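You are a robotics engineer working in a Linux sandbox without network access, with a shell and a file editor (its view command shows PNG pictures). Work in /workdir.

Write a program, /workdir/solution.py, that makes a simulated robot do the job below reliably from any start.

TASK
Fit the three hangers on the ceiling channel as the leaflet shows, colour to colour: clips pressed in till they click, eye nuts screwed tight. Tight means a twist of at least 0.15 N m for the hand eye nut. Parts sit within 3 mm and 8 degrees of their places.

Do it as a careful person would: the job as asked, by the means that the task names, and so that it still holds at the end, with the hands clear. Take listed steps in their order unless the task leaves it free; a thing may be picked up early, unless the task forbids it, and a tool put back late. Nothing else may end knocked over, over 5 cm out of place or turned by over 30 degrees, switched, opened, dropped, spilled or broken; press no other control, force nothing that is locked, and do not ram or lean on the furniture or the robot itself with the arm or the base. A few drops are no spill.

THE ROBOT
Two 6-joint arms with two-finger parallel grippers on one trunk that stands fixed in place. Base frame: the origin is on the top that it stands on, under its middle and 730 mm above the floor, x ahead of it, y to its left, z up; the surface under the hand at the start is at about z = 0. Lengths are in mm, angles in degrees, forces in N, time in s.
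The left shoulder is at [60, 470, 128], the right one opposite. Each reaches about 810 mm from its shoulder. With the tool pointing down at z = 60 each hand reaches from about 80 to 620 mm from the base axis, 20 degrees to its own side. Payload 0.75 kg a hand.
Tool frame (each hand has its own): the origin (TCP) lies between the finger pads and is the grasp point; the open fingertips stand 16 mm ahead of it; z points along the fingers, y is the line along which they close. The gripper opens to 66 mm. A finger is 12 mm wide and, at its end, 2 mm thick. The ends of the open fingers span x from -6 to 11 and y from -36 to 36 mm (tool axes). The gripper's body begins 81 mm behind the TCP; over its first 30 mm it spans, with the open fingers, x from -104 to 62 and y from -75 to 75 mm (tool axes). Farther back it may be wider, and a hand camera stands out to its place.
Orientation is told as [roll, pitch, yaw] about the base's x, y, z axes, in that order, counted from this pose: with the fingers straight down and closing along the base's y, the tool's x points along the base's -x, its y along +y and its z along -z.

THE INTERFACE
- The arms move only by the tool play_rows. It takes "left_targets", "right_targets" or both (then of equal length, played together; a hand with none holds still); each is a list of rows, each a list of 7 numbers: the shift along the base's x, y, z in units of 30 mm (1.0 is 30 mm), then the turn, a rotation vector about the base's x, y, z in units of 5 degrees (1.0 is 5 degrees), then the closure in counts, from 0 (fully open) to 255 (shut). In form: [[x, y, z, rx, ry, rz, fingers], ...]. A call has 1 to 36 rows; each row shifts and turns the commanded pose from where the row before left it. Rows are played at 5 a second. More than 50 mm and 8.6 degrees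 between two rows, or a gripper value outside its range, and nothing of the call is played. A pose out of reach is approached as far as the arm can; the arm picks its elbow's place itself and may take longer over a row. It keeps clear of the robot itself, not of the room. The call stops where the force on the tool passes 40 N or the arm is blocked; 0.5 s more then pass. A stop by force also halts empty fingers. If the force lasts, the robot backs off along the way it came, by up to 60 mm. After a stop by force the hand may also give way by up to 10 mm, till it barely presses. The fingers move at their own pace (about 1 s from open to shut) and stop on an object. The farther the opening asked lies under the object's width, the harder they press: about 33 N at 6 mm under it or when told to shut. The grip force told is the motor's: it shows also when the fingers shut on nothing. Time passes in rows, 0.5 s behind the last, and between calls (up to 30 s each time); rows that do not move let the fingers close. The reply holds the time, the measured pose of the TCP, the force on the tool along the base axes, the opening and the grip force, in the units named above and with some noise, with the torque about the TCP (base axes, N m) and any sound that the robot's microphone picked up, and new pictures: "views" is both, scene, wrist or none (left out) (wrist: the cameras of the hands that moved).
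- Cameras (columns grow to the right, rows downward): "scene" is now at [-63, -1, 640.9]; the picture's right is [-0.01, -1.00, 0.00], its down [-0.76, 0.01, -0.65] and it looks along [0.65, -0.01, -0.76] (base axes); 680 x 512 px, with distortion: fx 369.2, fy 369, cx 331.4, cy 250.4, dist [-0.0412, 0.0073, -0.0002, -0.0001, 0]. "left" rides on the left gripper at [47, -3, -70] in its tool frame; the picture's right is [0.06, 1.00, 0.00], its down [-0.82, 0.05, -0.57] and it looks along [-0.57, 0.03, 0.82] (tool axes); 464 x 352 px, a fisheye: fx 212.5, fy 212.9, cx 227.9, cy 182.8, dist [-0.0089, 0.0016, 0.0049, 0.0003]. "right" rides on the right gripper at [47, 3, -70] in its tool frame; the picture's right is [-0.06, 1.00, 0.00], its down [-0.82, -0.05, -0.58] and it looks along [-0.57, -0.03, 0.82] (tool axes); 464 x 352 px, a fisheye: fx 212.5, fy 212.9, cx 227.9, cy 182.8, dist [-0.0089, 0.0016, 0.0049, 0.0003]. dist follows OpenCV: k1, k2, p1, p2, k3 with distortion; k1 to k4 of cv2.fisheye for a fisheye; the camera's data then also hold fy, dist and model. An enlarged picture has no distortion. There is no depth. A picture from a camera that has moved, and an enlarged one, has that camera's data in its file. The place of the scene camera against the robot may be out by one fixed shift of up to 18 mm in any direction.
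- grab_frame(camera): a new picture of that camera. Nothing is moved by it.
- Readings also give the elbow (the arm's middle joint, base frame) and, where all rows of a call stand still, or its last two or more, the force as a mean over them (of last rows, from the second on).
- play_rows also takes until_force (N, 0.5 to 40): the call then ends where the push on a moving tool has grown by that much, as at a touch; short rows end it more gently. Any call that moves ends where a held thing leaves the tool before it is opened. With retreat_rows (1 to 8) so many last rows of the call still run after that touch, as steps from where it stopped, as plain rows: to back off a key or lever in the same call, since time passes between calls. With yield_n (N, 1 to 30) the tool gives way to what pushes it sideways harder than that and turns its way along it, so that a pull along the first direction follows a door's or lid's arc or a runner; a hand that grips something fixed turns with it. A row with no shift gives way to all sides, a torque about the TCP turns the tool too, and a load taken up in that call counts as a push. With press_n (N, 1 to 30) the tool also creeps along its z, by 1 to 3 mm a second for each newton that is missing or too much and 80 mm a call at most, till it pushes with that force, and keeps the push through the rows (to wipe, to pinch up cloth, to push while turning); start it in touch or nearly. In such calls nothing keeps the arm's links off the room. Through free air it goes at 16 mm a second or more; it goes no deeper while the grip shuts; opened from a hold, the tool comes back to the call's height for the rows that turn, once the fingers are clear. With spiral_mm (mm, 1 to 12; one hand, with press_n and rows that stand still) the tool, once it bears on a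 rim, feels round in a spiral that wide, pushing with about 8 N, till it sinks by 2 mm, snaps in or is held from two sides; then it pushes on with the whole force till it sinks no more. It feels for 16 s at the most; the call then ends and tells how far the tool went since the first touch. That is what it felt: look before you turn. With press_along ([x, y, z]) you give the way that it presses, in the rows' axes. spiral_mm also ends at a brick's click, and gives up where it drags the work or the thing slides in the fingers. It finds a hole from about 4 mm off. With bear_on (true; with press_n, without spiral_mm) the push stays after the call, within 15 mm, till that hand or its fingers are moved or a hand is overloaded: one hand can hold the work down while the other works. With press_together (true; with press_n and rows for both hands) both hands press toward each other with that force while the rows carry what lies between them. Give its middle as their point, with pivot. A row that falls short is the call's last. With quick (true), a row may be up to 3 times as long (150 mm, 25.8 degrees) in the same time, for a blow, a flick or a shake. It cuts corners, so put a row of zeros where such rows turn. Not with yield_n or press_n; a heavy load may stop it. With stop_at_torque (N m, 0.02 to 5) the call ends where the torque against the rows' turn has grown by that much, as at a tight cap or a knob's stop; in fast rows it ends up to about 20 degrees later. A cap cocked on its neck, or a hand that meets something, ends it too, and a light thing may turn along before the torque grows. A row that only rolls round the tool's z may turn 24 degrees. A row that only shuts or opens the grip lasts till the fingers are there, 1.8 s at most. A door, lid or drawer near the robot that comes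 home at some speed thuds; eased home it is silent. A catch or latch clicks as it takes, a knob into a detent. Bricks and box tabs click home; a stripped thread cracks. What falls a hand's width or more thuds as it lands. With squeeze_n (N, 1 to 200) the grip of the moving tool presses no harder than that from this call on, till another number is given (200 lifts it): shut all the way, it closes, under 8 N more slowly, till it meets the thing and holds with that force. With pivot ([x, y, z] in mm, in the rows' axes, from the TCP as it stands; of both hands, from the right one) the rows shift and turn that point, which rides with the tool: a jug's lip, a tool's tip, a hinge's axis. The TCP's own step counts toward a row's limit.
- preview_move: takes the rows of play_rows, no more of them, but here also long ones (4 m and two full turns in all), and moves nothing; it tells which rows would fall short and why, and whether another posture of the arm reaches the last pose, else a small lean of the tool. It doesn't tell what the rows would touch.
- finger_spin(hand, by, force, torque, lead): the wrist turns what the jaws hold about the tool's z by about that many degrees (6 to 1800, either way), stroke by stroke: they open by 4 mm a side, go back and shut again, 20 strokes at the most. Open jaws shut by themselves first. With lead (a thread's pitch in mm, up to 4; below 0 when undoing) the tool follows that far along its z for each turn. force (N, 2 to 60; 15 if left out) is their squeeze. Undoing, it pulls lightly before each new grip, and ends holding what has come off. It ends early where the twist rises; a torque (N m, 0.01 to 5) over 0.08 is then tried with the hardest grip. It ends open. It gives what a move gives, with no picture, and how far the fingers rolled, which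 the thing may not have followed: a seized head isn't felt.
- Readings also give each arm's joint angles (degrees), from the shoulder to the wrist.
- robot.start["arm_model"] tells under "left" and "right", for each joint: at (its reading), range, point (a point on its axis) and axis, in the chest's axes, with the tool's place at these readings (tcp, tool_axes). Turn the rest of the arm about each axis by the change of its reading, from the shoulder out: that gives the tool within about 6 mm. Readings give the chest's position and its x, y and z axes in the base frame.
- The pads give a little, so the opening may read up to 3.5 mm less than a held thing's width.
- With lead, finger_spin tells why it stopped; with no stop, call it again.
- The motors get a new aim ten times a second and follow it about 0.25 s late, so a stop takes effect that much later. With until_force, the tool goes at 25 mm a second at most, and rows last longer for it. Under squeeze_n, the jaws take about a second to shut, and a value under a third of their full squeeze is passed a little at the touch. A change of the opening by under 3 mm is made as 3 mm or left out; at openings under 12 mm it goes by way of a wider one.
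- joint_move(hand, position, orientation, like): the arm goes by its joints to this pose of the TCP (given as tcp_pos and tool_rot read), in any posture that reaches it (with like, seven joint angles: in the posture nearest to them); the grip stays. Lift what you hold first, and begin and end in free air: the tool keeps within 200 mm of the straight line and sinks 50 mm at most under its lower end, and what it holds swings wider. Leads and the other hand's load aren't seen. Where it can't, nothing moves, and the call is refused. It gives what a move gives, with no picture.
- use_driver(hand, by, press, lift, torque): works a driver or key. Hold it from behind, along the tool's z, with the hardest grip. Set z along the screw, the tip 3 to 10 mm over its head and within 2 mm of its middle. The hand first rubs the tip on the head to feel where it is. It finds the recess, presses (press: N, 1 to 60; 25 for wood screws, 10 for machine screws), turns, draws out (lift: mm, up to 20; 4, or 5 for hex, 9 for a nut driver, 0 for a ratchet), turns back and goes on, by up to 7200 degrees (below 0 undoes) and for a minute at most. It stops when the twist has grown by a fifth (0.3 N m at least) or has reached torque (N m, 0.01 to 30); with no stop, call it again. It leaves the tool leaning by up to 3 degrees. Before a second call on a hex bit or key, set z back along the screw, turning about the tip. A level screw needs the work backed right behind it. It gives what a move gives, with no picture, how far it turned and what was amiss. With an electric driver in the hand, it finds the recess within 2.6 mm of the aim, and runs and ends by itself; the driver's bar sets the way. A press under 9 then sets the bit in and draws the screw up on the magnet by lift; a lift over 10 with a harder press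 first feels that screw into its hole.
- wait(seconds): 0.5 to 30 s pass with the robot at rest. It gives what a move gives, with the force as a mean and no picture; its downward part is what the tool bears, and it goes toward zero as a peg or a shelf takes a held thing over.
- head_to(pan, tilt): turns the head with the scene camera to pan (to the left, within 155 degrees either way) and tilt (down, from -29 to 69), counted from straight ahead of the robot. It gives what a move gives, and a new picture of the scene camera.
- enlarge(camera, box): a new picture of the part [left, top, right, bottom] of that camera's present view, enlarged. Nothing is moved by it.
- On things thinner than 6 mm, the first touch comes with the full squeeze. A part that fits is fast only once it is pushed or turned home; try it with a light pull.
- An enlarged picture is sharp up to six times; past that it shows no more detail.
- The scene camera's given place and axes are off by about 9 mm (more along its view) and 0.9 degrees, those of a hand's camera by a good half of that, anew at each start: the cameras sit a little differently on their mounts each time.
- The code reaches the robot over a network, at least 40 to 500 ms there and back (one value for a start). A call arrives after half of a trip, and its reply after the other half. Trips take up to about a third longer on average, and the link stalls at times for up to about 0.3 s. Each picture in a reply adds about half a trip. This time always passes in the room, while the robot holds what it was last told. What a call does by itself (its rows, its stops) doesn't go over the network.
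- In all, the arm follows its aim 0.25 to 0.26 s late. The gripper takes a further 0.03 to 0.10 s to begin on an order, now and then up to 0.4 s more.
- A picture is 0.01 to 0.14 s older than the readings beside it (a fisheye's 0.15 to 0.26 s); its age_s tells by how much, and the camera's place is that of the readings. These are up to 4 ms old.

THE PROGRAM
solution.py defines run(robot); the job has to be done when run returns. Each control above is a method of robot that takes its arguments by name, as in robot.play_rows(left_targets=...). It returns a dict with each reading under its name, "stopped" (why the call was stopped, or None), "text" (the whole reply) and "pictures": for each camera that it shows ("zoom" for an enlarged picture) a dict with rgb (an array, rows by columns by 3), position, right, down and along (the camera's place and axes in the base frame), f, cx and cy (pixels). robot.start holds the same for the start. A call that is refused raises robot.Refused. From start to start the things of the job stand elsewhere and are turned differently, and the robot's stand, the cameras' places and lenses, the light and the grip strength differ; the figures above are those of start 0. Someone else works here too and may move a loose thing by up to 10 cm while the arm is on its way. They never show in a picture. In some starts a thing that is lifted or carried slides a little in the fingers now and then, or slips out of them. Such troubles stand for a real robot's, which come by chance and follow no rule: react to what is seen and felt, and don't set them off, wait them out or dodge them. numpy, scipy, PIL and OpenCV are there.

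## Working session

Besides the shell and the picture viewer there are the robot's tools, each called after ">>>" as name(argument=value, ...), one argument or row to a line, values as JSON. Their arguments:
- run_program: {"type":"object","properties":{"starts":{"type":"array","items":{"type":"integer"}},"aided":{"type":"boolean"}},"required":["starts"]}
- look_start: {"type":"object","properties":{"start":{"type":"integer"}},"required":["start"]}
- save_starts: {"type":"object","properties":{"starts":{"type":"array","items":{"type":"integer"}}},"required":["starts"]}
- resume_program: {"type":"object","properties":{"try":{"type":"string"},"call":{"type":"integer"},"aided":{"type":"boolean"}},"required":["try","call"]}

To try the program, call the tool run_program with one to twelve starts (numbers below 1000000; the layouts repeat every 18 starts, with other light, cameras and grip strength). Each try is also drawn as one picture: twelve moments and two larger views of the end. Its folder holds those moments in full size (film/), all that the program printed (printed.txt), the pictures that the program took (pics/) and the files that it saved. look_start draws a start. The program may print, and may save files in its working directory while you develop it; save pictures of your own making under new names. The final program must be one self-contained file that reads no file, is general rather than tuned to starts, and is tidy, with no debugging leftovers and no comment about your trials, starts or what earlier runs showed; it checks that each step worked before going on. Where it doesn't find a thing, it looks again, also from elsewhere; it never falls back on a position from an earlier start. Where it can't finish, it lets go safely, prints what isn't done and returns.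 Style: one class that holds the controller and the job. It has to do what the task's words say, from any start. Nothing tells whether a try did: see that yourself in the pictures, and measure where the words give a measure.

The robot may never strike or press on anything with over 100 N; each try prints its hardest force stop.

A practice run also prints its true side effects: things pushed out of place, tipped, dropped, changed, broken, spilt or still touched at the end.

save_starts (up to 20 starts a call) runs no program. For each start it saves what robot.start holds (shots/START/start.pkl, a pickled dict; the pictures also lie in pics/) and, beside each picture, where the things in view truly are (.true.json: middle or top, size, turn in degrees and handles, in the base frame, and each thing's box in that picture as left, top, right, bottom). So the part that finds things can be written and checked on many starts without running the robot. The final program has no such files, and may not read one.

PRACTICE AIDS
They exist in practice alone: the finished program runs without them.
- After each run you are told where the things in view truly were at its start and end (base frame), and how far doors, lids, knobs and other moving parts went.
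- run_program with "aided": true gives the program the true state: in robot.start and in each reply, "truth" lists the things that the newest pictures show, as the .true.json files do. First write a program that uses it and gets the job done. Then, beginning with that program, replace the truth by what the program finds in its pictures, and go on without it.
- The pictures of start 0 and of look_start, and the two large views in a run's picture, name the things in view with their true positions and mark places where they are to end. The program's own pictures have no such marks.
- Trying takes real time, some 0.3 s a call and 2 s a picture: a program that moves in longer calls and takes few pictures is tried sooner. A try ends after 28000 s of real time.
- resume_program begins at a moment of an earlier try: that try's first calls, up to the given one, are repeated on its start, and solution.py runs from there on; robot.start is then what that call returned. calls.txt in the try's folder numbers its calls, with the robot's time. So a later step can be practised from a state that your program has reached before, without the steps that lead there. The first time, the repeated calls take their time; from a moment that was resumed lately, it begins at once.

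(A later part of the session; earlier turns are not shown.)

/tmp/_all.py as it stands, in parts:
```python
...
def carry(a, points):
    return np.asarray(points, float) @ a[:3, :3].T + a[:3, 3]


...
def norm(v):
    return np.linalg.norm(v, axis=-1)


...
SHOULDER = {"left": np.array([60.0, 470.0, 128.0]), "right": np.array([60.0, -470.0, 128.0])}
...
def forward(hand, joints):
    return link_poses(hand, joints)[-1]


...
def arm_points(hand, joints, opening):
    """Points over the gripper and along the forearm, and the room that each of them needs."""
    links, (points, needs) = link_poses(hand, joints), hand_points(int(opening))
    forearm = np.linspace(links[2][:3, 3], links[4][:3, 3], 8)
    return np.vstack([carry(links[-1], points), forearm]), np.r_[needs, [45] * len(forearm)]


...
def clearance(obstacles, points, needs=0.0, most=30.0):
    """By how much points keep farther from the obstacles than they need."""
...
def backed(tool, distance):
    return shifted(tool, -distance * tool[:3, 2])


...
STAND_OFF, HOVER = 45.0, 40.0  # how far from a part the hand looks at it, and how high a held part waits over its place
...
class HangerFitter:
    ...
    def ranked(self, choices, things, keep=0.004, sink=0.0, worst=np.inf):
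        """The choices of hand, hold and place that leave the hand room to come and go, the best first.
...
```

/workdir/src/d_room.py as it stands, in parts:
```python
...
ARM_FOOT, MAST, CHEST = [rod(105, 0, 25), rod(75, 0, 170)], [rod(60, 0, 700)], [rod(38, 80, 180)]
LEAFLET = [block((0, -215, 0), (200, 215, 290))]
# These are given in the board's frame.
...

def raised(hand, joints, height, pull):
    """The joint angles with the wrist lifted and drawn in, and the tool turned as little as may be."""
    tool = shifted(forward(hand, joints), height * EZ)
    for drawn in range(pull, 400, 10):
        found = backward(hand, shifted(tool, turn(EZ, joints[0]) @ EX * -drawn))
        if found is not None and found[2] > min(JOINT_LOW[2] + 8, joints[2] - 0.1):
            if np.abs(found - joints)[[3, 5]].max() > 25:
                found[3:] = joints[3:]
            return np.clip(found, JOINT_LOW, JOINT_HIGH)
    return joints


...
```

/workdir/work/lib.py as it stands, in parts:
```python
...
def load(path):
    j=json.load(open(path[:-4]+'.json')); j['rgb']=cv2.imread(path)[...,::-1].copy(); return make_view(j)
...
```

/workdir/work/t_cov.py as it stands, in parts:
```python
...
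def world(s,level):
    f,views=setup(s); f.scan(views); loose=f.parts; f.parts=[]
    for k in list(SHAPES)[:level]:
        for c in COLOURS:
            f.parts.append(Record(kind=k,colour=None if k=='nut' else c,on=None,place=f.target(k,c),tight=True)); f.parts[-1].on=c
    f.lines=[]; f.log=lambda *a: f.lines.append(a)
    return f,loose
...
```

```bash
cd /workdir && cat > work/t_50.py <<'E'
import sys; sys.path.insert(0,'/workdir/work'); from t_47 import *
from scipy.optimize import minimize
S=SHOULDER['right']
T=np.array([forward('right',q) for q in Q]); T[:,:3,3]-=S*[1,1,0]
def feats(p,K):
    hx,hy,top,rr,top2=p[:5]; d=[]
    for k in range(K):
        c=p[5+4*k:8+4*k]; P=T[:,:3,:3]@c+T[:,:3,3]
        e=np.c_[np.abs(P[:,0])-hx,np.abs(P[:,1])-hy,P[:,2]-top]
        box=np.linalg.norm(np.maximum(e,0),axis=1)+np.minimum(e.max(1),0)
        e=np.c_[np.hypot(P[:,0],P[:,1])-rr,P[:,2]-top2]
        cyl=np.linalg.norm(np.maximum(e,0),axis=1)+np.minimum(e.max(1),0)
        d.append(np.minimum(box,cyl)-p[8+4*k])
    return np.min(d,0)
def loss(p,K):
    m=feats(p,K)/3; y=np.where(bad,-1,1)
    return np.logaddexp(0,-y*m).sum()
if __name__=='__main__':
  rng=np.random.default_rng(0)
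  init=[[1,42,-22,25],[1,-42,-22,25],[-15,0,-123,70],[-90,0,-118,30],[0,-59,-83,25],[0,59,-83,25]]
  for K in (3,4,6):
    best=None
    for t in range(6):
        p=np.r_[rng.uniform(70,120,2),rng.uniform(10,90),rng.uniform(40,100),rng.uniform(60,150),np.ravel(init[:K])+rng.normal(0,8,4*K)]
        r=minimize(loss,p,args=(K,),method='L-BFGS-B',options=dict(maxiter=300))
        if best is None or r.fun<best.fun: best=r
    m=feats(best.x,K); print(K,round(best.fun,1),best.x[:5].round(),best.x[5:].reshape(-1,4).round().tolist(),'miss',(bad&(m>0)).sum(),'false',(~bad&(m<0)).sum(),'max m of bad',m[bad].max().round())
E
timeout 550 python3 work/t_50.py
```

```text
3 158.0 [144. 122.  86. 146. 128.] [[3.0, 34.0, -7.0, -23.0], [1.0, -44.0, -18.0, -21.0], [-22.0, -1.0, -123.0, 25.0]] miss 34 false 25 max m of bad 21.0
4 135.4 [64. 51. 71. 80. 60.] [[-0.0, 38.0, -27.0, 58.0], [-1.0, -32.0, -9.0, 54.0], [-14.0, -6.0, -110.0, 105.0], [-94.0, 6.0, -114.0, 55.0]] miss 33 false 26 max m of bad 14.0
6 97.6 [84. 88. 15. 92. 79.] [[2.0, 38.0, 12.0, 20.0], [-1.0, -34.0, -12.0, 38.0], [-14.0, 0.0, -121.0, 85.0], [-85.0, -2.0, -117.0, 46.0], [-3.0, -50.0, -80.0, 46.0], [-2.0, 44.0, -55.0, 46.0]] miss 26 false 18 max m of bad 13.0
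```

```bash
cd /workdir && sed -n 135,334p src/e_robot.py
```

```text
                if "stop_at_torque" not in options:
                    raise Setback(reply["stopped"])
                break
        return reply

    def follow(self, hand, path, pace=0.8):
        """Eases through joint angles, making up for each joint's droop and for its slack in the way that it goes."""
        arm = self.arms[hand]
        if np.abs(holding(hand, arm.joints) - arm.aim).max() > 2.5:
            self.send(hand, np.linspace(arm.aim, holding(hand, arm.joints), 9)[1:])
        path = np.vstack([arm.joints, path])
        dense, leads = [path[0]], [np.zeros(6)]
        for a, b in zip(path, path[1:]):
            count = int(np.abs(b - a).max() / 4) + 1
            dense += [a + (b - a) * (i + 1) / count for i in range(count)]
            share = np.clip((b - a) / 0.06, -1, 1)
            leads += [SLACK * share + leads[-1] * (1 - np.abs(share)) * 0.5] * count
        poses = [forward(hand, q) for q in dense]
        steps = np.array([gap(a, b) for a, b in zip(poses, poses[1:])])
        sizes = np.max([norm(steps[:, :3]) / 40, norm(steps[:, 3:]) / 6.5, np.abs(np.diff(dense, axis=0)).max(1) / 12], 0)
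        lengths = np.r_[0, np.cumsum(sizes + 1e-6)]
        times = eased(lengths[-1], pace)
        wanted = np.array([np.interp(times, lengths, column) for column in np.transpose(dense)]).T
        aims = [holding(hand, q) + leads[i] for q, i in zip(wanted, np.searchsorted(lengths, times - 1e-9))]
        self.send(hand, aims + aims[-1:])
        arm.lead = leads[-1]
        if norm(gap(self.told_tool(hand), poses[-1])[:3]) > 20:
            arm.anchored = False
            raise Setback("the arm does not get where it is sent")

    def slopes(self, hand, tip):
        """How a frame that rides on the tool moves for a degree of each joint."""
        arm, at = self.arms[hand], self.tool(hand) @ tip
        return np.array([gap(at, true_tool(hand, arm.errors, arm.joints + 0.1 * e) @ tip) * 10 for e in np.eye(6)]).T

    def remedy(self, hand, tip, step):
        """The change of the joints that makes a small step; the first joint is too coarse for that."""
        weights = np.array([1, 1, 1, 0.6, 0.6, 0.6])
        return np.r_[0, np.linalg.lstsq(self.slopes(hand, tip)[:, 1:] * weights[:, None], step * weights, rcond=None)[0]]

    def hop(self, hand, joints, tip):
        """Rises a little and comes down to joint angles with the joints sliding, so that friction acts alike each time."""
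        slopes, rise = self.slopes(hand, tip) * np.c_[[1, 1, 1, 1.5, 1.5, 1.5]], np.array([0.0, -1, -1, 0, 0, 0])
        level = np.delete(slopes, 2, 0)
        rise[3:5] = -np.linalg.lstsq(level[:, 3:5], level @ rise, rcond=None)[0]
        rise *= HOP / (slopes @ rise)[2]
        sweep = np.where(np.abs(rise) < 0.6, [0, 0, 0, 0.6, 0.6, 0] * np.where(rise < 0, -1, 1), 0)
        lead = SLACK * np.sign(rise + sweep)
        left = joints - self.arms[hand].joints
        end = holding(hand, joints) + np.where(lead, 0, SLACK * np.sign(left) * (np.abs(left) > 0.15))
        top = end + rise + sweep + lead
        down = [end - lead + share * rise + max(2 * share - 1, 0) * sweep for share in np.linspace(5 / 6, 0, 6)]
        self.send(hand, [(self.arms[hand].aim + top) / 2, top, top] + down + down[-1:])
        self.arms[hand].lead = -lead

    def settle(self, hand, goal, tip=np.eye(4), within=1.0, height=1.2, tries=5):
        """Hops till a frame that rides on the tool lands within so many mm of a pose; gives the joint angles to ask for."""
        arm, joints = self.arms[hand], self.joints_at(hand, goal @ inverse(tip))
        for count in range(tries):
            if abs(joints[0] - arm.joints[0]) < 0.3:
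                joints = joints + self.remedy(hand, tip, self.slopes(hand, tip)[:, 0] * (joints[0] - arm.joints[0]))
                joints[0] = arm.joints[0]
            self.hop(hand, joints, tip)
            error, bearing = gap(self.tool(hand) @ tip, goal), self.reading[hand + "_force"][2]
            self.log("  hop", error, self.reading[hand + "_force"])
            if bearing > 4.5 and error[2] < 0.3:
                goal, error[2] = shifted(goal, (0.3 - error[2]) * EZ), 0.15 * bearing
            joints = joints + self.remedy(hand, tip, error) / (1 + 0.4 * min(count, 2))
            joints[0] = arm.joints[0]
            if norm(error[:2]) < within and abs(error[2]) < height:
                break
        return joints

    def joints_at(self, hand, tool):
        joints = joints_for(hand, self.arms[hand].errors, tool)
        if joints is None:
            raise Setback("a place is out of reach")
        return joints

    def line(self, hand, goal, pace=0.4):
        """Moves the tool straight to a true pose."""
        start = self.tool(hand)
        step = gap(start, goal)
        count = int(max(norm(step[:3]) / 15, norm(step[3:]) / 6)) + 1
        path = [self.joints_at(hand, nudged(start, step * (i + 1) / count)) for i in range(count)]
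        self.follow(hand, path, pace)

    def grip(self, hand, opening, **options):
        arm = self.arms[hand]
        if np.any(arm.lead):
            self.send(hand, [arm.aim - arm.lead])
        arm.closure = int(round(255 * (1 - np.clip(opening / FULL_OPENING, 0, 1))))
        for _ in range(4):
            reply = self.send(hand, [arm.aim] * 2, **options)
            if opening or reply[hand + "_grasp_force"] > 4:
                break

    # ------------------------------------------------------------ planning

    def things(self, but=None):
        loose = [obstacle(SHAPES[part.kind], part.place) for part in self.parts if part is not but]
        return self.cloth + self.fixtures + loose

    def moving_points(self, hand, joints):
        """The points of an arm and of what it holds, and the room that they need."""
        arm = self.arms[hand]
        points, needs = arm_points(hand, joints + arm.errors[3:9], self.opening(hand))
        points = points + arm.errors[:3]
        if arm.held:
            load = carry(true_tool(hand, arm.errors, joints) @ arm.held.grip, corners_of(SHAPES[arm.held.kind]))
            points, needs = np.vstack([points, load]), np.r_[needs, np.zeros(len(load))]
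        return points, needs

    def travel(self, hand, goal):
        """Moves the tool to a pose on the lowest way that keeps well clear of everything; a load is carried low."""
        arm = self.arms[hand]
        if not arm.anchored:
            self.anchor(hand)
        start, end = arm.joints, self.joints_at(hand, goal)
        things = self.floor + self.things(but=arm.held)
        far = norm(gap(self.tool(hand), goal)[:3]) > 90 or np.abs(end - start).max() > 60

        def between(a, b, spacing):
            return np.linspace(a, b, int(np.abs(b - a) @ [1, 1, 1, 0.4, 0.4, 0.25] / spacing) + 2)

        def room(*path):
            return min(clearance(things, *self.moving_points(hand, q))
                       for a, b in zip(path, path[1:]) for q in between(a, b, 2.5))

        middle = between(start, end, 10)
        lows = np.array([self.moving_points(hand, q)[0][:, 2].min() for q in middle])
        ends, ways = [min(room(q, q), 20) - 2 for q in (start, end)], []
        for height, pull in CRUISES[far * (2 - bool(arm.held)):]:
            lifts = np.maximum(np.linspace(lows[0], lows[-1], len(lows)), height) - lows
            path = [raised(hand, q, lift, pull) for q, lift in zip(middle, lifts)]
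            spare = min(room(start, path[0]) - ends[0], room(path[-1], end) - ends[1], room(*path) - (18 if far else min(ends)))
            fall = 0.15 * max(height - 92, 0) * bool(arm.held)
            ways.append((spare > -14, min(spare, 0) - fall, path + [end]))
            if spare >= 0:
                break
        free, _, path = max(ways, key=lambda way: way[:2])
        self.log("  travel", hand, len(ways), [round(w[1], 1) for w in ways], np.round(ends, 1), end, bool(arm.held))
        if not free:
            raise Setback("there is no free way")
        self.follow(hand, path)

    def ranked(self, choices, things, keep=0.004, sink=0.0, worst=np.inf):
        """The choices of hand, hold and place that leave the hand room to come and go, the best first.

        Keep is the cost of each degree that the joints have to move, and no choice costs more than worst without it."""
        waiting, good = [], []
        for choice in choices:
            arm = self.arms[choice.hand]
            choice.tool = choice.place @ choice.hold.tool
            choice.joints = joints_for(choice.hand, arm.errors, choice.tool)
            if joint_margin(choice.joints) > 1:
                choice.cost += choice.hold.cost + 0.15 * max(20 - joint_margin(choice.joints), 0)
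                choice.cost += 1.5 * sum(failed.hand == choice.hand and np.abs(failed.joints - choice.joints).max() < 10
                                         for failed in self.shunned)
                choice.effort = keep * np.abs(choice.joints - arm.joints).sum()
                waiting += [choice] * bool(choice.cost < worst)

        def total(each):
            return each.cost + each.effort

        waiting.sort(key=total, reverse=True)
        while waiting or good:
            good.sort(key=total, reverse=True)
            if good and (not waiting or total(good[-1]) <= total(waiting[-1])):
                yield good.pop()
                continue
            choice = waiting.pop()
            room = self.room_for(choice, things, sink)
            choice.cost += 0.8 * max(5 - room, 0)
            if room > -1.5 and choice.cost < worst:
                good.append(choice)

    def room_for(self, choice, things, sink):
        hand, errors, least = choice.hand, self.arms[choice.hand].errors, np.inf
        for back, up in ((0, 0), (12, 0), (27, 0), (STAND_OFF, 0), (0, HOVER)):
            tool, opening = shifted(backed(choice.tool, back), up * EZ), choice.hold.opening or PEEK * (back == STAND_OFF)
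            joints = joints_for(hand, errors, tool)
            if joint_margin(joints) < 1 or np.abs(joints - choice.joints).max() > 45:
                return -np.inf
            points, needs = arm_points(hand, joints + errors[3:9], opening)
            points = points + (tool - forward(hand, joints + errors[3:9]))[:3, 3]
            if least < -1.5 or clearance(self.floor, points - sink * EZ, needs, 1) < 0:
                return -np.inf
            least = min(least, clearance(things, points, needs, 6))
        return least

    def fitted(self, colour):
        return [part for kind in SHAPES for part in self.parts if (part.kind, part.on) == (kind, colour)]

    def loose(self, kind, colour):
        return [part for part in self.parts if part.kind == kind and part.colour in (colour, None) and not part.on]

    def target(self, kind, colour):
        """Where a part is to end on the hanger of a colour."""
        below = self.fitted(colour)
```

```bash
cd /workdir && sed -n 362,600p src/e_robot.py
```

```text
        goals = [target @ pose(turn(EZ, yaw)) for yaw in yaws]
        looks = [joints_for(hand, errors, look_out(kind, goal, inverse(grasp.tool)) @ grasp.tool) for goal in goals]
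        return [(0.1 * max(20 - joint_margin(q), 0), goal) for goal, q in zip(goals, looks) if joint_margin(q) > 3]

    def plan_among(self, things, part, colour, keep, worst, stage_count=3):
        """How to take a part, and where to: to its hanger, or else stood up on a free spot, or else laid on one."""
        sink = np.clip(clearance(self.floor, carry(part.place, corners_of(SHAPES[part.kind]))) + 0.4, -4, 2)

        def stages():
            yield fitting_holds(part), None
            target = self.target(part.kind, colour)[:3, 3]
            hands = [h for h in HANDS if self.reaches_down(h, target + (GRIP_HEIGHT[part.kind] + STAND_OFF) * EZ)]
            spots, holds = {h: self.free_spots(part, things, h, target, hands) for h in HANDS}, moving_holds(part)
            for rotation, usable in ((np.eye(3), list(filter(stands_up, holds))), (part.place[:3, :3], holds)):
                yield usable, {h: places_on(part.kind, rotation, spots[h]) for h in HANDS}

        for stage, (holds, places) in enumerate(islice(stages(), stage_count)):
            picks = [Record(hand=hand, hold=grasp, place=part.place, cost=0) for hand in HANDS for grasp in holds]
            for pick in islice(self.ranked(picks, things, keep, sink, worst), 12 if stage else 40):
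                ends = places[pick.hand] if stage else self.goals(part.kind, colour, pick.hand, pick.hold)
                drops = [Record(hand=pick.hand, hold=pick.hold, place=place, cost=cost) for cost, place in ends]
                for drop in islice(self.ranked(drops, things), 30):
                    if stage < 2 or self.plan_among(things, Record(kind=part.kind, place=drop.place), colour, 0, worst, 2):
                        self.log("plan", part.kind, colour, "stage", stage, pick.hand, "%.1f %.1f" % (pick.cost, drop.cost), pick.joints.round(), drop.joints.round(), drop.place[:3, 3].round(), "w", pick.hold.width)
                        self.trying = [pick, drop]
                        return Record(hand=pick.hand, hold=pick.hold, tool=pick.tool, goal=drop.place,
                                      action="move" if stage else "fit")
        return None

    def shove_ways(self, part, things):
        """The level ways in which a part can be pushed into the open, each with its cost."""
        corners, middle = carry(part.place, corners_of(SHAPES[part.kind])), centre_of(part)
        on_table = corners[:, 2].min() < BOARD_TOP - 7
        in_channel = distance_to(TROUGH, carry(inverse(self.board), corners)).min() < 0

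        def straying(point):
            return np.maximum(np.abs(carry(inverse(self.board), point)[:2] - (-65, 0)) - (175, 385), 0).sum()

        for way in (np.array([EY, -EY]) if in_channel else circle(8)) @ self.board[:3, :3].T:
            spot = middle + SHOVE * way
            spot[2], beyond = ground(self.board, spot), beyond_board(self.board, spot)
            at_the_edge = beyond < beyond_board(self.board, middle) - 5 if on_table else beyond > -10
            if at_the_edge or straying(spot) > straying(middle) + 5:
                continue
            rooms = [clearance(things, corners + length * way, most=3) for length in np.linspace(0, SHOVE, 15)]
            if min(rooms) > rooms[0] - 2:
                yield cramp(things, spot) + (0.15 if on_table else 0.03) * max(50 - abs(beyond), 0) + 0.05 * straying(spot), way

    def plan_shove(self, things, part, keep):
        """How to push a part out of a tight place with the shut fingertips."""
        tips = [hold(spin, lean, lean / 12, 16, 0, 0, flip, lean / 25)
                for spin in range(0, 360, 30) for lean, flip in ((0, 0), (25, 0), (25, 180))]
        starts = [Record(hand=hand, hold=tip, place=pose(position=start), cost=cost + risk, step=length * way)
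                  for cost, way in self.shove_ways(part, things) for start, length, risk in finger_paths(part, way)
                  if ground(self.board, np.linspace(start, start + length * way, 5), 6).max() < start[2]
                  and clearance(things, start[None]) > 0 for hand in HANDS for tip in tips]
        for start in self.ranked(starts, things + [obstacle(SHAPES[part.kind], part.place, 1)], keep):
            further = [Record(hand=start.hand, hold=start.hold, place=shifted(start.place, share * start.step), cost=0)
                       for share in (0.5, 1)]
            if len(list(self.ranked(further, things))) == len(further):
                self.log("plan", part.kind, None, "shove", 3, start.hand, "%.1f" % start.cost, start.joints.round(), start.step.round(), start.place[:3, 3].round())
                self.trying = [start]
                return Record(hand=start.hand, hold=start.hold, tool=start.tool, goal=further[-1].tool, action="shove")
        return None

    def plan(self, part, colour, under_way=False):
        """A plan with an easy grasp, else with a fair one, else a shove, and at the last any that may brush the cloth."""
        things, keep = self.things(but=part), 0.1 if under_way else 0.004
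        return (self.plan_among(things, part, colour, keep, 8.5 if under_way else 6.5)
                or self.plan_among(things, part, colour, keep, 11.5 if under_way else 10)
                or self.plan_shove(things, part, keep)
                or self.plan_among(things[len(self.cloth):], part, colour, keep, np.inf)
                or self.plan_shove(things[len(self.cloth):], part, keep))

    # ------------------------------------------------------------ looking

    def enlarge(self, camera, box):
        return make_view(self.call("enlarge", camera=camera, box=[int(x) for x in box])["pictures"]["zoom"])

    def scene_tiles(self, region, zoom):
        """Enlarged pictures of the scene camera that together show the points of a region."""
        pixels = np.clip(project(self.scene, region), 0, self.scene.size)
        size, low, high = self.scene.size / zoom, pixels.min(0), pixels.max(0)
        counts = np.maximum(np.ceil((high - low - size) / (0.88 * size)), 0).astype(int) + 1
        corners = [np.linspace(a, b - s, n) if n > 1 else [(a + b - s) / 2]
                   for a, b, s, n in zip(low, high, size, counts)]
        views = []
        for corner in grid(*corners, 0).reshape(-1, 3)[:, :2]:
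            corner = np.clip(corner, 0, self.scene.size - size)
            if (np.abs(pixels - corner - size / 2) <= size / 2).all(1).any():
                views.append(self.enlarge("scene", np.r_[corner, corner + size]))
                views[-1].pose = self.scene.pose
        return views

    def scene_views(self, board):
        region = carry(board, grid(np.linspace(-280, 215, 9), np.linspace(-500, 540, 15), 0)).reshape(-1, 3)
        return self.scene_tiles(region, 1000 / self.scene.focal[0])

    def survey(self):
        """Finds the board and the marks, corrects the scene camera by the board and maps the texture on and round it."""
        for pan, tilt in ((-8, 56), (10, 50), (-28, 50), (-8, 66)):
            self.scene = make_view(self.call("head_to", pan=pan, tilt=tilt)["pictures"]["scene"])
            board, clearness = find_board([self.scene])
            views = self.scene_views(board) if clearness > 0.3 else None
            if views and camera_from_board(views, board) > 0.8:
                self.seats = find_seats(views, board)
                if len(self.seats) == len(COLOURS):
                    break
        else:
            raise Setback("the channel with its three marks is not to be seen")
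        self.log("survey", pan, tilt, [carry(inverse(board), x[:3, 3])[1].round() for x in self.seats.values()])
        self.scene.pose, self.board, self.chart = views[0].pose, board, make_map(views, board)
        self.floor.append(obstacle(BOARD, board, 0.4))
        self.fixtures += [obstacle(CHANNEL, board), obstacle(PEGS, board, 1.5),
                          obstacle(LEAFLET, find_leaflet(self.scene, board), 4)]

    def screens(self, parts):
        """The known things that are not to be taken for a loose part in a picture."""
        feet = [([rod(105, 0, 150)], pose(position=SHOULDER[hand] * [1, 1, 0]), None) for hand in HANDS]
        marks = [(SEAT[:1], seat, colour) for colour, seat in self.seats.items()]
        known = [(SHAPES[part.kind], part.place, part.colour) for part in parts]
        return [(CHANNEL, self.board, None), (FAR_EDGE, self.board, None)] + feet + marks + known

    def missing(self, parts):
        wanted = [(kind, None if kind == "nut" else colour) for kind in SHAPES for colour in COLOURS]
        for part in parts:
            wanted.remove((part.kind, part.colour))
        return wanted

    def scan(self, views):
        """Finds the loose parts and the cloth anew. A part that does not show is taken to be hidden where it was."""
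        before, fitted = self.parts, [part for part in self.parts if part.on]
        self.parts = fitted + find_parts(views, self.board, self.missing(fitted), self.screens(fitted), self.doubted)
        for part in before:
            if (part.kind, part.colour) in self.missing(self.parts) and all(
                    norm(centre_of(part) - centre_of(other)) > 25 for other in self.parts):
                self.parts.append(part)
        self.cloth = [obstacle(shape, self.board, 0) for shape in find_cloth(views, self.board)]
        self.log("scan", *["%s %s %s %d %.2f%s;" % (p.kind, p.colour, centre_of(p).round()[:2], tilt_of(p.place), p.fit, " OLD" * any(p is q for q in before)) for p in self.parts if not p.on])

    def search(self, kind, colour):
        """Looks for a missing part from elsewhere, with the hands' cameras."""
        for hand, (x, y, yaw) in product(HANDS, LOOKOUTS):
            if self.loose(kind, colour):
                break
            self.use(hand)
            self.grip(hand, FULL_OPENING)
            self.travel(hand, pointing_down((x, -SIDE[hand] * y, 215), -SIDE[hand] * yaw))
            self.sight(hand)
            width = self.arms[hand].lens.size[0]
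            views = [self.hand_view(hand, (left, 0, left + 240, 240)) for left in (width / 2 - 200, width / 2 - 40)]
            self.parts += find_parts(views, self.board, self.missing(self.parts), self.screens(self.parts), self.doubted)
            self.log("search", hand, x, y, self.missing(self.parts), view=views[0])

    def camera(self, hand):
        arm = self.arms[hand]
        return self.tool(hand) @ true_mount(arm.mount, arm.errors)

    def hand_view(self, hand, box=None):
        if box is None:
            view = make_view(self.call("grab_frame", camera=hand)["pictures"][hand])
        else:
            view = self.enlarge(hand, box)
        view.pose = self.camera(hand)
        view.hidden = finger_mask(view, self.tool(hand), self.opening(hand))
        return view

    def sight(self, hand):
        """Finds the hand camera's true pose from the texture, and learns the arm's errors from it."""
        arm, view = self.arms[hand], self.hand_view(hand)
        expected = view.pose  #DEV
        spread = locate_camera(self.chart, view, lost=len(arm.sightings) < 4)
        if spread is not None:
            weight = np.linalg.cholesky(np.linalg.inv(spread + SIGHTING_NOISE)).T
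            arm.sightings.append(Record(joints=arm.joints, torques=gravity_torques(hand, arm.joints),
                                        camera=view.pose, weight=weight))
            arm.errors = fit_errors(hand, arm.mount, arm.sightings, arm.errors)
            self.log("sight", hand, gap(expected, view.pose), gap(self.camera(hand), view.pose))
        view.pose = self.camera(hand)
        return spread is not None

    def close_view(self, hand, points, margin=8.0):
        """An enlarged picture of the hand camera that shows points and so many mm round them."""
        lens = self.arms[hand].lens
        lens.pose = self.camera(hand)
        pixels = project(lens, points)
        low, high = pixels.min(0), pixels.max(0)
        half = (high - low).max() / 2 + margin * lens.focal[0] / norm(points - lens.pose[:3, 3]).min()
        half = np.clip(half, 40, 130)
        middle = np.clip((low + high) / 2, half, lens.size - half)
        return self.hand_view(hand, np.r_[middle - half, middle + half])

    def forget(self, part):
        self.parts = [other for other in self.parts if other is not part]

    def doubt(self, part):
        self.forget(part)
        self.doubted.append(centre_of(part))

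    def lose(self, hand):
        arm = self.arms[hand]
        part, arm.held = arm.held, None
        self.forget(part)
        raise Setback(f"the {part.kind} has slipped out of the fingers")

    def inspect(self, hand, part):
        """Finds a part's place anew from near by."""
        self.sight(hand)
        view = self.close_view(hand, carry(part.place, corners_of(SHAPES[part.kind])), 18)
        others = self.screens([other for other in self.parts if other is not part])
        found = best_part([view] + part.views, close_up([view], centre_of(part)), part.kind, part.colour, self.board,
                          others, True, part.place)
        self.log("inspect", part.kind, centre_of(found) - centre_of(part), "tilt %.1f fit %.2f" % (tilt_of(found.place), found.fit), view=view, shapes=[(SHAPES[part.kind], found.place)])
        if found.fit < 0.36:
            self.doubt(part)
            raise Setback(f"the {part.kind} is no longer where it was seen")
        part.place = found.place

    def measure_grip(self, hand):
        """Finds how the held part sits between the fingers."""
        part, tool = self.arms[hand].held, self.tool(hand)
        shape = SHAPES[part.kind]
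        view = self.close_view(hand, carry(tool @ part.grip, corners_of(shape)), 10)
        view.pose = inverse(tool) @ view.pose
        grip, share = find_grip(shape, part.colour, part.grip, view)
        self.log("grip", part.kind, gap(part.grip, grip), "%.2f" % share, view=view, shapes=[(shape, grip)], prior=part.grip, kind=part.kind, colour=part.colour)
        if share < 0.45:
            raise Setback(f"the {part.kind} does not show between the fingers as it should")
        part.grip = grip

    def measure_hanger(self, hand, colour, count):
        """The place of a hanger with so many parts, or of its seat if there are none; None if it does not show so."""
        shape, place = (hanger_shape(count), self.fitted(colour)[0].place) if count else (SEAT, self.seats[colour])
        view = self.close_view(hand, carry(place, corners_of(shape if count else shape[:1])), 8 if count else 16)
        held = [(SHAPES[part.kind], self.tool(hand) @ part.grip) for part in [self.arms[hand].held] if part]
        spread = np.array([3, 3, 1 if count else 0.15, 0.2, 0.2, 1])
        found, share = fit_edges(shape, place, [view], spread, (3, 2, 1.2, 0.8, 0.5), held)
        self.log("hanger", count, gap(place, found), round(share, 2), view=view, shapes=[(shape, found)], count=count, prior=place, held=held)
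        return found if share > 0.45 else None
```

```bash
cd /workdir && cat work/t_survey.py; cat work/t_cov2.py; cat work/ed.py; grep -h "^ *[0-9.]* *plan\| plan " runs/044_start36/printed.txt | head; head -30 runs/044_start36/printed.txt
```

```text
import sys; sys.path.insert(0,'/workdir/work'); from fitdims import *
def setup(s,run='034'):
    d,v=pickle.load(open(f'/workdir/runs/{run}_start{s}/survey.pkl','rb')); f=HangerFitter.__new__(HangerFitter)
    st=pickle.load(open(f'/workdir/shots/{s}/start.pkl','rb')); r=Record(start=st); f=HangerFitter(r); fx=f.fixtures
    for k in ('board','seats','floor','scene'): setattr(f,k,d[k])
    f.fixtures=fx+d['fixtures'][-3:]
    views=[unpack(x) for x in v]
    for x in views: x.pose=f.scene.told
    camera_from_board(views,f.board); f.scene.pose=views[0].pose; f.seats=find_seats(views,f.board); return f,views
    return f,[unpack(x) for x in v]
if __name__=='__main__':
  ims=[]
  for s in map(int,sys.argv[2:]):
    f,views=setup(s); t0=time.time(); f.scan(views); print('== start',s,'%.1f'%(time.time()-t0))
    T=[t for t in json.load(open(sorted(glob.glob(f'/workdir/shots/{s}/pics/*scene*.true.json'))[0]))['things'] if t['name'].split()[-1] in SHAPES]
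    B=pose(position=(347.5,-43 if s in(11,15) else -93,0))
    for p in f.parts:
        c=carry(B@inverse(f.board),centre_of(p)); t=min(T,key=lambda t:norm(c-t['centre']))
        d=beyond_board(B,np.array(t['centre']))
        if d>-12 or norm(c-t['centre'])>4:
            print('  ',p.kind,'d=%d'%d,'err',(c-t['centre']).round(1),'tilt %d/%d fit %.2f'%(tilt_of(p.place),t['tilt'],p.fit))
            v=p.views[0]; im=overlay(SHAPES[p.kind],p.place,v); x,y=project(v,centre_of(p)).astype(int); im=cv2.copyMakeBorder(im,90,90,90,90,0)[y:y+180,x:x+180]
            im=cv2.resize(im,(300,300)); cv2.putText(im,str(s),(4,16),0,.55,(255,0,0),2); ims.append(im)
    if sys.argv[1]=='plan':
      lines=[]; f.log=lambda *a: lines.append(a)
      for k in SHAPES:
        for c in COLOURS:
            p=min([p for p in f.parts if p.kind==k and p.colour in (c,None) and not p.on],key=lambda p:-beyond_board(f.board,centre_of(p)))
            t0=time.time(); out=[]
            for i in range(4):
                pl=f.plan(p,c)
                if pl is None: out.append('FAIL'); p.place=f.target(k,c); p.on=c; break
                a=lines[-1]; out.append(f"{a[4]}{a[5][0]}[{a[6]}]w{pl.hold.width}({a[9][0]:.0f},{a[9][1]:.0f})"); p.place=pl.goal
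                if pl.action=="fit": p.on=c; break
            if k!='damper' or 'FAIL' in out: print('     ',k,c,' '.join(out),'%.1fs'%(time.time()-t0))
  while len(ims)%5: ims.append(0*ims[0])
  cv2.imwrite('/workdir/work/a.png',np.vstack([np.hstack(ims[i:i+5]) for i in range(0,len(ims),5)])[...,::-1])
import sys; sys.path.insert(0,'/workdir/work'); from t_cov import *
def sample_part(f,kind,rng,mode):
    hard=f.fixtures+[obstacle(SHAPES[p.kind],p.place,0) for p in f.parts]
    while True:
        rest=RESTS[kind][rng.integers(len(RESTS[kind]))] if kind!='nut' else RESTS[kind][1]
        if mode=='edge': xy=(rng.uniform(-215,-150),rng.uniform(-300,300))
        elif mode=='chan': xy=(CHANNEL_X+rng.choice([-1,1])*rng.uniform(30,65),rng.uniform(-220,220))
        elif mode=='side': xy=(rng.uniform(-160,150),rng.choice([-1,1])*rng.uniform(400,470))
        elif mode=='far': xy=(rng.uniform(120,150),rng.uniform(-300,300))
        elif mode=='par': xy=(-162.5-rng.uniform(13,22)-5*(kind=='clip'),rng.uniform(-300,300))
        elif mode=='parc': xy=(CHANNEL_X+rng.choice([-1,1])*rng.uniform(35,48),rng.uniform(-180,180))
        else: xy=(rng.uniform(-260,150),rng.uniform(-420,420))
        m=carry(f.board,np.r_[xy,0]); g=ground(f.board,m); m[2]=g+rest[2]
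        pl=resting(kind,rest,rng.choice([90,270])+rng.normal()*4 if mode[:3]=='par' else rng.uniform(0,360),m)
        if kind=='nut': pl=bedded(pl,90,f.board,m+1e5*EZ)
        pts=carry(pl,corners_of(SHAPES[kind]))
        if kind!='nut' and (pts[:,2]-ground(f.board,pts)).min()<-1.5: continue
        if kind=='nut' and ((pts[:,2]-ground(f.board,pts)).min()<-3 or abs(tilt_of(pl)-95)>16): continue
        if clearance(hard,pts)<-2: continue
        return Record(kind=kind,colour=None,on=None,place=pl,views=[]),xy
if __name__=='__main__':
    kind=sys.argv[1]; n=int(sys.argv[2]); rng=np.random.default_rng(1)
    level=list(SHAPES).index(kind)+1
    for mode in sys.argv[3:]:
        bad=[]; t00=time.time(); worst=0
        for i in range(n):
            if i%(n//2)==0: F,_=world((13,15)[i//(n//2)%2],level); allp=F.parts
            c=COLOURS[rng.integers(3)]; F.parts=[p for p in allp if not(p.kind==kind and p.on==c)]
            p,xy=sample_part(F,kind,rng,mode); t0=time.time(); out=chain(F,p,c); worst=max(worst,time.time()-t0)
            if 'FAIL' in out or len(out)>4 or any('SH' in o for o in out): bad.append('%d,%d yaw%d tilt%d z%d %s %s'%(*xy,heading(p.place[:3,2]),tilt_of(p.place),centre_of(p)[2],c[0],' '.join(out)))
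        print(kind,mode,'fail',len(bad),'of',n,'%.0fs worst %.1f'%(time.time()-t00,worst)); print('   '+'\n   '.join(bad[:14]),flush=True)
B,P,R,E,S,G='src/b_board.py','src/d_parts.py','src/d_room.py','src/e_robot.py','src/c_shapes.py','src/a_geom.py'
def sub(path,a,b):
    s=open(path).read(); assert s.count(a)==1,(path,a,s.count(a)); open(path,'w').write(s.replace(a,b))
def between(path,a,b,new):
    s=open(path).read(); i=s.index(a); j=s.index(b,i+1); open(path,'w').write(s[:i]+new+s[j:])
green nut: the arm does not get where it is sent
drawing back: the arm does not get where it is sent
blue nut: the arm does not get where it is sent
drawing back: the arm does not get where it is sent
red nut: the arm does not get where it is sent
drawing back: the arm does not get where it is sent
green nut: the arm does not get where it is sent
drawing back: the arm does not get where it is sent
blue nut: the nut is no longer where it was seen
red nut: the arm does not get where it is sent
drawing back: the arm does not get where it is sent
green nut: the arm does not get where it is sent
drawing back: the arm does not get where it is sent
blue nut: the arm does not get where it is sent
drawing back: the arm does not get where it is sent
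green nut: the nut does not show between the fingers as it should
drawing back: the arm does not get where it is sent
all three hangers are fitted and their nuts are tight
```

```bash
cd /workdir && cat > work/t_51.py <<'E'
import sys; sys.path.insert(0,'/workdir/work'); from t_47 import *
S=SHOULDER['right']
BULK=np.array([(-15,0,-123,188),(0,36,-24,143),(0,-36,-24,143),(-91,0,-118,143)],float)
def m(tool):
    P=carry(tool,BULK[:,:3]); return (norm(P-[60,-470,30])-BULK[:,3]).min()
M=np.array([m(forward('right',q)) for q in Q])
for lo,hi in ((-80,-20),(-20,-10),(-10,-5),(-5,0),(0,5),(5,10),(10,15),(15,20),(20,30),(30,200)):
    k=(M>=lo)&(M<hi); print(lo,hi,k.sum(),bad[k].sum())
for q in ([51,-23,158,46,32,100],[54,-15,158,57,25,90]):
    t=forward('right',np.array(q,float)); print(m(t),t[:3,3].round(),t[:3,2].round(2), clearance(f.fixtures,*arm_points('right',np.array(q,float),40),most=80))
E
python3 work/t_51.py
```

```text
-80 -20 15 15
-20 -10 33 31
-10 -5 30 26
-5 0 52 32
0 5 53 18
5 10 57 9
10 15 74 6
15 20 84 1
20 30 178 0
30 200 1024 0
-3.5698811222978577 [ 138. -253.   44.] [-0.08  0.5  -0.86] 0.12495077190318682
-4.082642335726263 [ 139. -240.   21.] [-0.07  0.5  -0.86] 8.687913611584719
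```

```bash
cd /workdir && ls runs/034_start*/survey.pkl | tr '\n' ' '; head -20 work/lib.py; (for g in "0 1 2 3 4" "5 6 7 8 9" "10 11 12 13" "14 15 16 17"; do timeout 560 python3 work/t_survey.py plan $g > "work/before_${g// /_}.txt" 2>&1 & done; wait); cat work/before_*.txt | grep -v "err" | grep "==\|nut\|FAIL"; nproc
```

```text
runs/034_start12/survey.pkl runs/034_start13/survey.pkl runs/034_start14/survey.pkl runs/034_start15/survey.pkl runs/034_start16/survey.pkl runs/034_start4/survey.pkl runs/034_start6/survey.pkl runs/034_start9/survey.pkl import glob, pickle, json, time
_src=''.join(open(f).read() for f in sorted(glob.glob('/workdir/src/*.py')))
open('/tmp/_all.py','w').write(_src)
exec(compile(_src,'/tmp/_all.py','exec'))
np.set_printoptions(precision=2,suppress=True,linewidth=220)
def load(path):
    j=json.load(open(path[:-4]+'.json')); j['rgb']=cv2.imread(path)[...,::-1].copy(); return make_view(j)
def pack(v): return dict(vars(v),smooth=None)
def unpack(d):
    v=Record(**d); v.smooth=cv2.GaussianBlur(v.rgb.astype(np.float32),(0,0),0.9); return v
    f,views=setup(s); t0=time.time(); f.scan(views); print('== start',s,'%.1f'%(time.time()-t0))
    f,views=setup(s); t0=time.time(); f.scan(views); print('== start',s,'%.1f'%(time.time()-t0))
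    f,views=setup(s); t0=time.time(); f.scan(views); print('== start',s,'%.1f'%(time.time()-t0))
2
```

```bash
cd /workdir && cat work/t_cov.py; python3 - <<'E'
import json,glob,numpy as np
for s in range(18):
    g=sorted(glob.glob(f'/workdir/shots/{s}/pics/*scene*.true.json'))
    if not g: print(s,'none'); continue
    for t in json.load(open(g[0]))['things']:
        if t['name'].split()[-1] in ('nut','clip','damper'):
            c=np.array(t['centre']); d=min(np.hypot(c[0]-60,c[1]-y) for y in (-470,470))
            if d<290: print(s,t['name'],c.round(),round(d),{k:v for k,v in t.items() if k in('tilt','turn','yaw')})
E
```

```text
import sys; sys.path.insert(0,'/workdir/work'); from t_survey import *
def world(s,level):
    f,views=setup(s); f.scan(views); loose=f.parts; f.parts=[]
    for k in list(SHAPES)[:level]:
        for c in COLOURS:
            f.parts.append(Record(kind=k,colour=None if k=='nut' else c,on=None,place=f.target(k,c),tight=True)); f.parts[-1].on=c
    f.lines=[]; f.log=lambda *a: f.lines.append(a)
    return f,loose
def chain(f,p,c):
    out=[]; start=p.place; f.parts.append(p)
    for i in range(5):
        pl=f.plan(p,c)
        if pl is None: out.append('FAIL'); break
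        a=f.lines[-1]
        if pl.action=='shove':
            out.append(f"SHOVE{a[5][0]}[{a[6]}]{a[8][:2]}z{a[9][2]}"); p.place=shifted(p.place,SHOVE*unit(a[8])); continue
        out.append(f"{a[4]}{a[5][0]}[{a[6]}]w{pl.hold.width}({a[9][0]:.0f},{a[9][1]:.0f})"); p.place=pl.goal
        if pl.action=='fit': break
    f.forget(p); p.place=start
    return out
if __name__=='__main__':
    f,loose=world(13,2)
    f.parts=[p for p in f.parts if not (p.kind=='damper' and p.on=='red')]
    print(f.board[:3,3],heading(f.board[:3,0]))
    p=[p for p in loose if p.kind=='damper' and p.colour=='red'][0]
    print(centre_of(p)); t0=time.time(); print(chain(f,p,'red'),time.time()-t0)
    things=f.things(but=p)
    for h in HANDS:
        picks=[Record(hand=h,hold=g,place=p.place,cost=0) for g in fitting_holds(p)+moving_holds(p)]
        r=list(f.ranked(picks,things)); print(h,len(r),[round(x.cost,1) for x in r[:30]])
    t=f.target('damper','red')[:3,3]
    print([(round(c,1),s.round()) for c,s in f.free_spots(p,things,centre_of(p),t,['right'])])
0 hand eye nut [ 226. -336.   22.] 213 {'yaw': -23.0, 'tilt': 97}
1 hand eye nut [ 204. -363.   20.] 179 {'yaw': 66.0, 'tilt': 93}
1 hand eye nut [ 341. -469.   22.] 281 {'yaw': 102.0, 'tilt': 97}
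2 hand eye nut [ 220. -364.   22.] 192 {'yaw': -147.0, 'tilt': 97}
4 hanger clip [162. 211.  21.] 278 {'yaw': 134.0, 'tilt': 81}
4 hand eye nut [ 179. -276.   16.] 228 {'yaw': -93.0, 'tilt': 111}
4 hand eye nut [ 322. -403.   22.] 270 {'yaw': -166.0, 'tilt': 97}
5 hand eye nut [ 191. -363.   22.] 169 {'yaw': 4.0, 'tilt': 97}
5 hand eye nut [ 325. -363.   22.] 286 {'yaw': 116.0, 'tilt': 97}
7 hand eye nut [ 213. -274.   22.] 249 {'yaw': 153.0, 'tilt': 97}
8 hand eye nut [ 244. -315.   26.] 241 {'yaw': 26.0, 'tilt': 92}
8 hand eye nut [ 302. -411.   22.] 249 {'yaw': -82.0, 'tilt': 97}
9 hand eye nut [ 185. -349.   18.] 174 {'yaw': -136.0, 'tilt': 103}
10 hand eye nut [ 206. -221.   21.] 289 {'yaw': -72.0, 'tilt': 99}
11 hand eye nut [ 288. -328.   22.] 269 {'yaw': 1.0, 'tilt': 97}
13 hand eye nut [ 338. -509.   18.] 281 {'yaw': 177.0, 'tilt': 90}
14 hand eye nut [ 181. -349.   16.] 171 {'yaw': 17.0, 'tilt': 83}
16 hand eye nut [ 313. -372.   22.] 271 {'yaw': 126.0, 'tilt': 97}
16 hand eye nut [ 335. -472.   22.] 275 {'yaw': 146.0, 'tilt': 97}
17 hand eye nut [ 285. -390.   22.] 239 {'yaw': 176.0, 'tilt': 97}
```

```bash
cd /workdir && rm -f work/before_*; (for g in "4 6 9 12" "13 14 15 16"; do timeout 560 python3 work/t_survey.py plan $g > "work/before_${g// /_}.txt" 2>&1 & done; wait); cat work/before_*.txt | grep -v "err" | grep "==\|nut\|FAIL"
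```

```text
(no output)
```

```bash
cd /workdir && ls work/before_*; tail -n 8 work/before_*
```

```text
work/before_13_14_15_16.txt
work/before_4_6_9_12.txt
==> work/before_13_14_15_16.txt <==

==> work/before_4_6_9_12.txt <==
```

```bash
cd /workdir && ps aux --sort=-%cpu | head -5; python3 - <<'E'
import sys; sys.path.insert(0,'work'); from ed import *
sub(R,'''LEAFLET = [block''','''FOOT_ZONE = np.array([(-15, 0, -123, 188), (0, 36, -24, 143), (0, -36, -24, 143), (-91, 0, -118, 143)], float)
LEAFLET = [block''')
sub(R,'''def raised(hand, joints, height, pull):''','''def foot_room(hand, tool):
    """By how much the gripper's body, fingers and motor keep beyond the zone in which the robot guards the arm's foot."""
    return (norm(carry(tool, FOOT_ZONE[:, :3]) - np.r_[SHOULDER[hand][:2], 30]) - FOOT_ZONE[:, 3]).min()


def raised(hand, joints, height, pull):''')
sub(E,'''                choice.cost += 1.5 * sum(failed.hand''','''                choice.cost += 0.25 * max(15 - min(foot_room(choice.hand, backed(choice.tool, back)) for back in (0, STAND_OFF)), 0)
                choice.cost += 1.5 * sum(failed.hand''')
E
cat > work/t_52.py <<'E'
import sys; sys.path.insert(0,'/workdir/work'); from t_cov import *
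import lib,fitdims,t_survey,t_cov
t0=time.time(); f,_=world(13,2); print('world',time.time()-t0,f.board[:3,3],flush=True)
real=foot_room; G=HangerFitter.ranked.__globals__
cases=[]
for s in range(18):
    for t in json.load(open(sorted(glob.glob(f'/workdir/shots/{s}/pics/*scene*.true.json'))[0]))['things']:
        c=np.array(t['centre'])
        if t['name'].endswith('nut') and np.hypot(c[0]-60,c[1]+470)<252: cases.append((s,t))
print(cases[0])
E
OMP_NUM_THREADS=1 timeout 300 python3 -u work/t_52.py; grep -n "def resting" -A12 src/d_parts.py; grep -n "def bedded" -A16 src/d_parts.py
```

```text
USER       PID %CPU %MEM    VSZ   RSS TTY      STAT START   TIME COMMAND
root         1  0.2  0.3  66136 14424 ?        S<Ll Dec30   5:36 /process_api --firecracker-init --addr 0.0.0.0:2024 --max-ws-buffer-size 32768 --block-local-connections --log-vsock-port 5002 --control-vsock-port 5001 --listen-vsock-port 2024 --tcp-readiness-only --auth-required
root     13634  0.1  0.0      0     0 ?        I    21:44   0:02 [kdamond.0]
root        43  0.0  0.0      0     0 ?        SN   Dec30   0:14 [khugepaged]
world 20.00759983062744 [339. -86.   0.]
(0, {'name': 'hand eye nut', 'centre': [226.0, -336.0, 22.0], 'size': [31.0, 24.0, 80.0], 'yaw': -23.0, 'tilt': 97, 'foot_top_z': [6.0, 39.0], 'box': [487, 330, 534, 359]})
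39:def resting(kind, rest, yaw, middle):
40-    rotation = turn(EZ, yaw) @ turn(EY, rest[0]) @ turn(EZ, rest[1])
41-    return pose(rotation, middle - rotation @ middle_of(SHAPES[kind]))
42-
43-
44-def bedded(place, roll, board, eye):
45-    """The place of a lying nut that looks the same from an eye but rests on what is under it, such as the board's edge."""
46-    ends, along, slopes = carry(place, [0 * EZ, 80 * EZ]), np.arange(81.0), np.arange(-0.45, 0.2, 0.01)
47-    girth = np.interp(along, (3, 4, 21, 22), (12, 7, 7, 3))
48-    girth += abs(np.cos(np.radians(roll))) * np.sqrt(np.maximum(12 ** 2 - (along - 65) ** 2, 0))
49-    for _ in range(4):
50-        feet = (ground(board, np.linspace(*ends, len(along))) + girth - np.outer(slopes, along)).max(1)
51-        best = (feet + NUT_BALANCE * slopes).argmin()
44:def bedded(place, roll, board, eye):
45-    """The place of a lying nut that looks the same from an eye but rests on what is under it, such as the board's edge."""
46-    ends, along, slopes = carry(place, [0 * EZ, 80 * EZ]), np.arange(81.0), np.arange(-0.45, 0.2, 0.01)
47-    girth = np.interp(along, (3, 4, 21, 22), (12, 7, 7, 3))
48-    girth += abs(np.cos(np.radians(roll))) * np.sqrt(np.maximum(12 ** 2 - (along - 65) ** 2, 0))
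49-    for _ in range(4):
50-        feet = (ground(board, np.linspace(*ends, len(along))) + girth - np.outer(slopes, along)).max(1)
51-        best = (feet + NUT_BALANCE * slopes).argmin()
52-        heights = feet[best] + slopes[best] * along[[0, -1]]
53-        ends = eye + (ends - eye) * ((heights - eye[2]) / (ends[:, 2] - eye[2]))[:, None]
54-    return resting("nut", (angle_between(ends[1] - ends[0], EZ), roll), heading(ends[1] - ends[0]), ends.mean(0))
55-
56-
57-def centre_of(part):
58-    return carry(part.place, middle_of(SHAPES[part.kind]))
59-
60-
```

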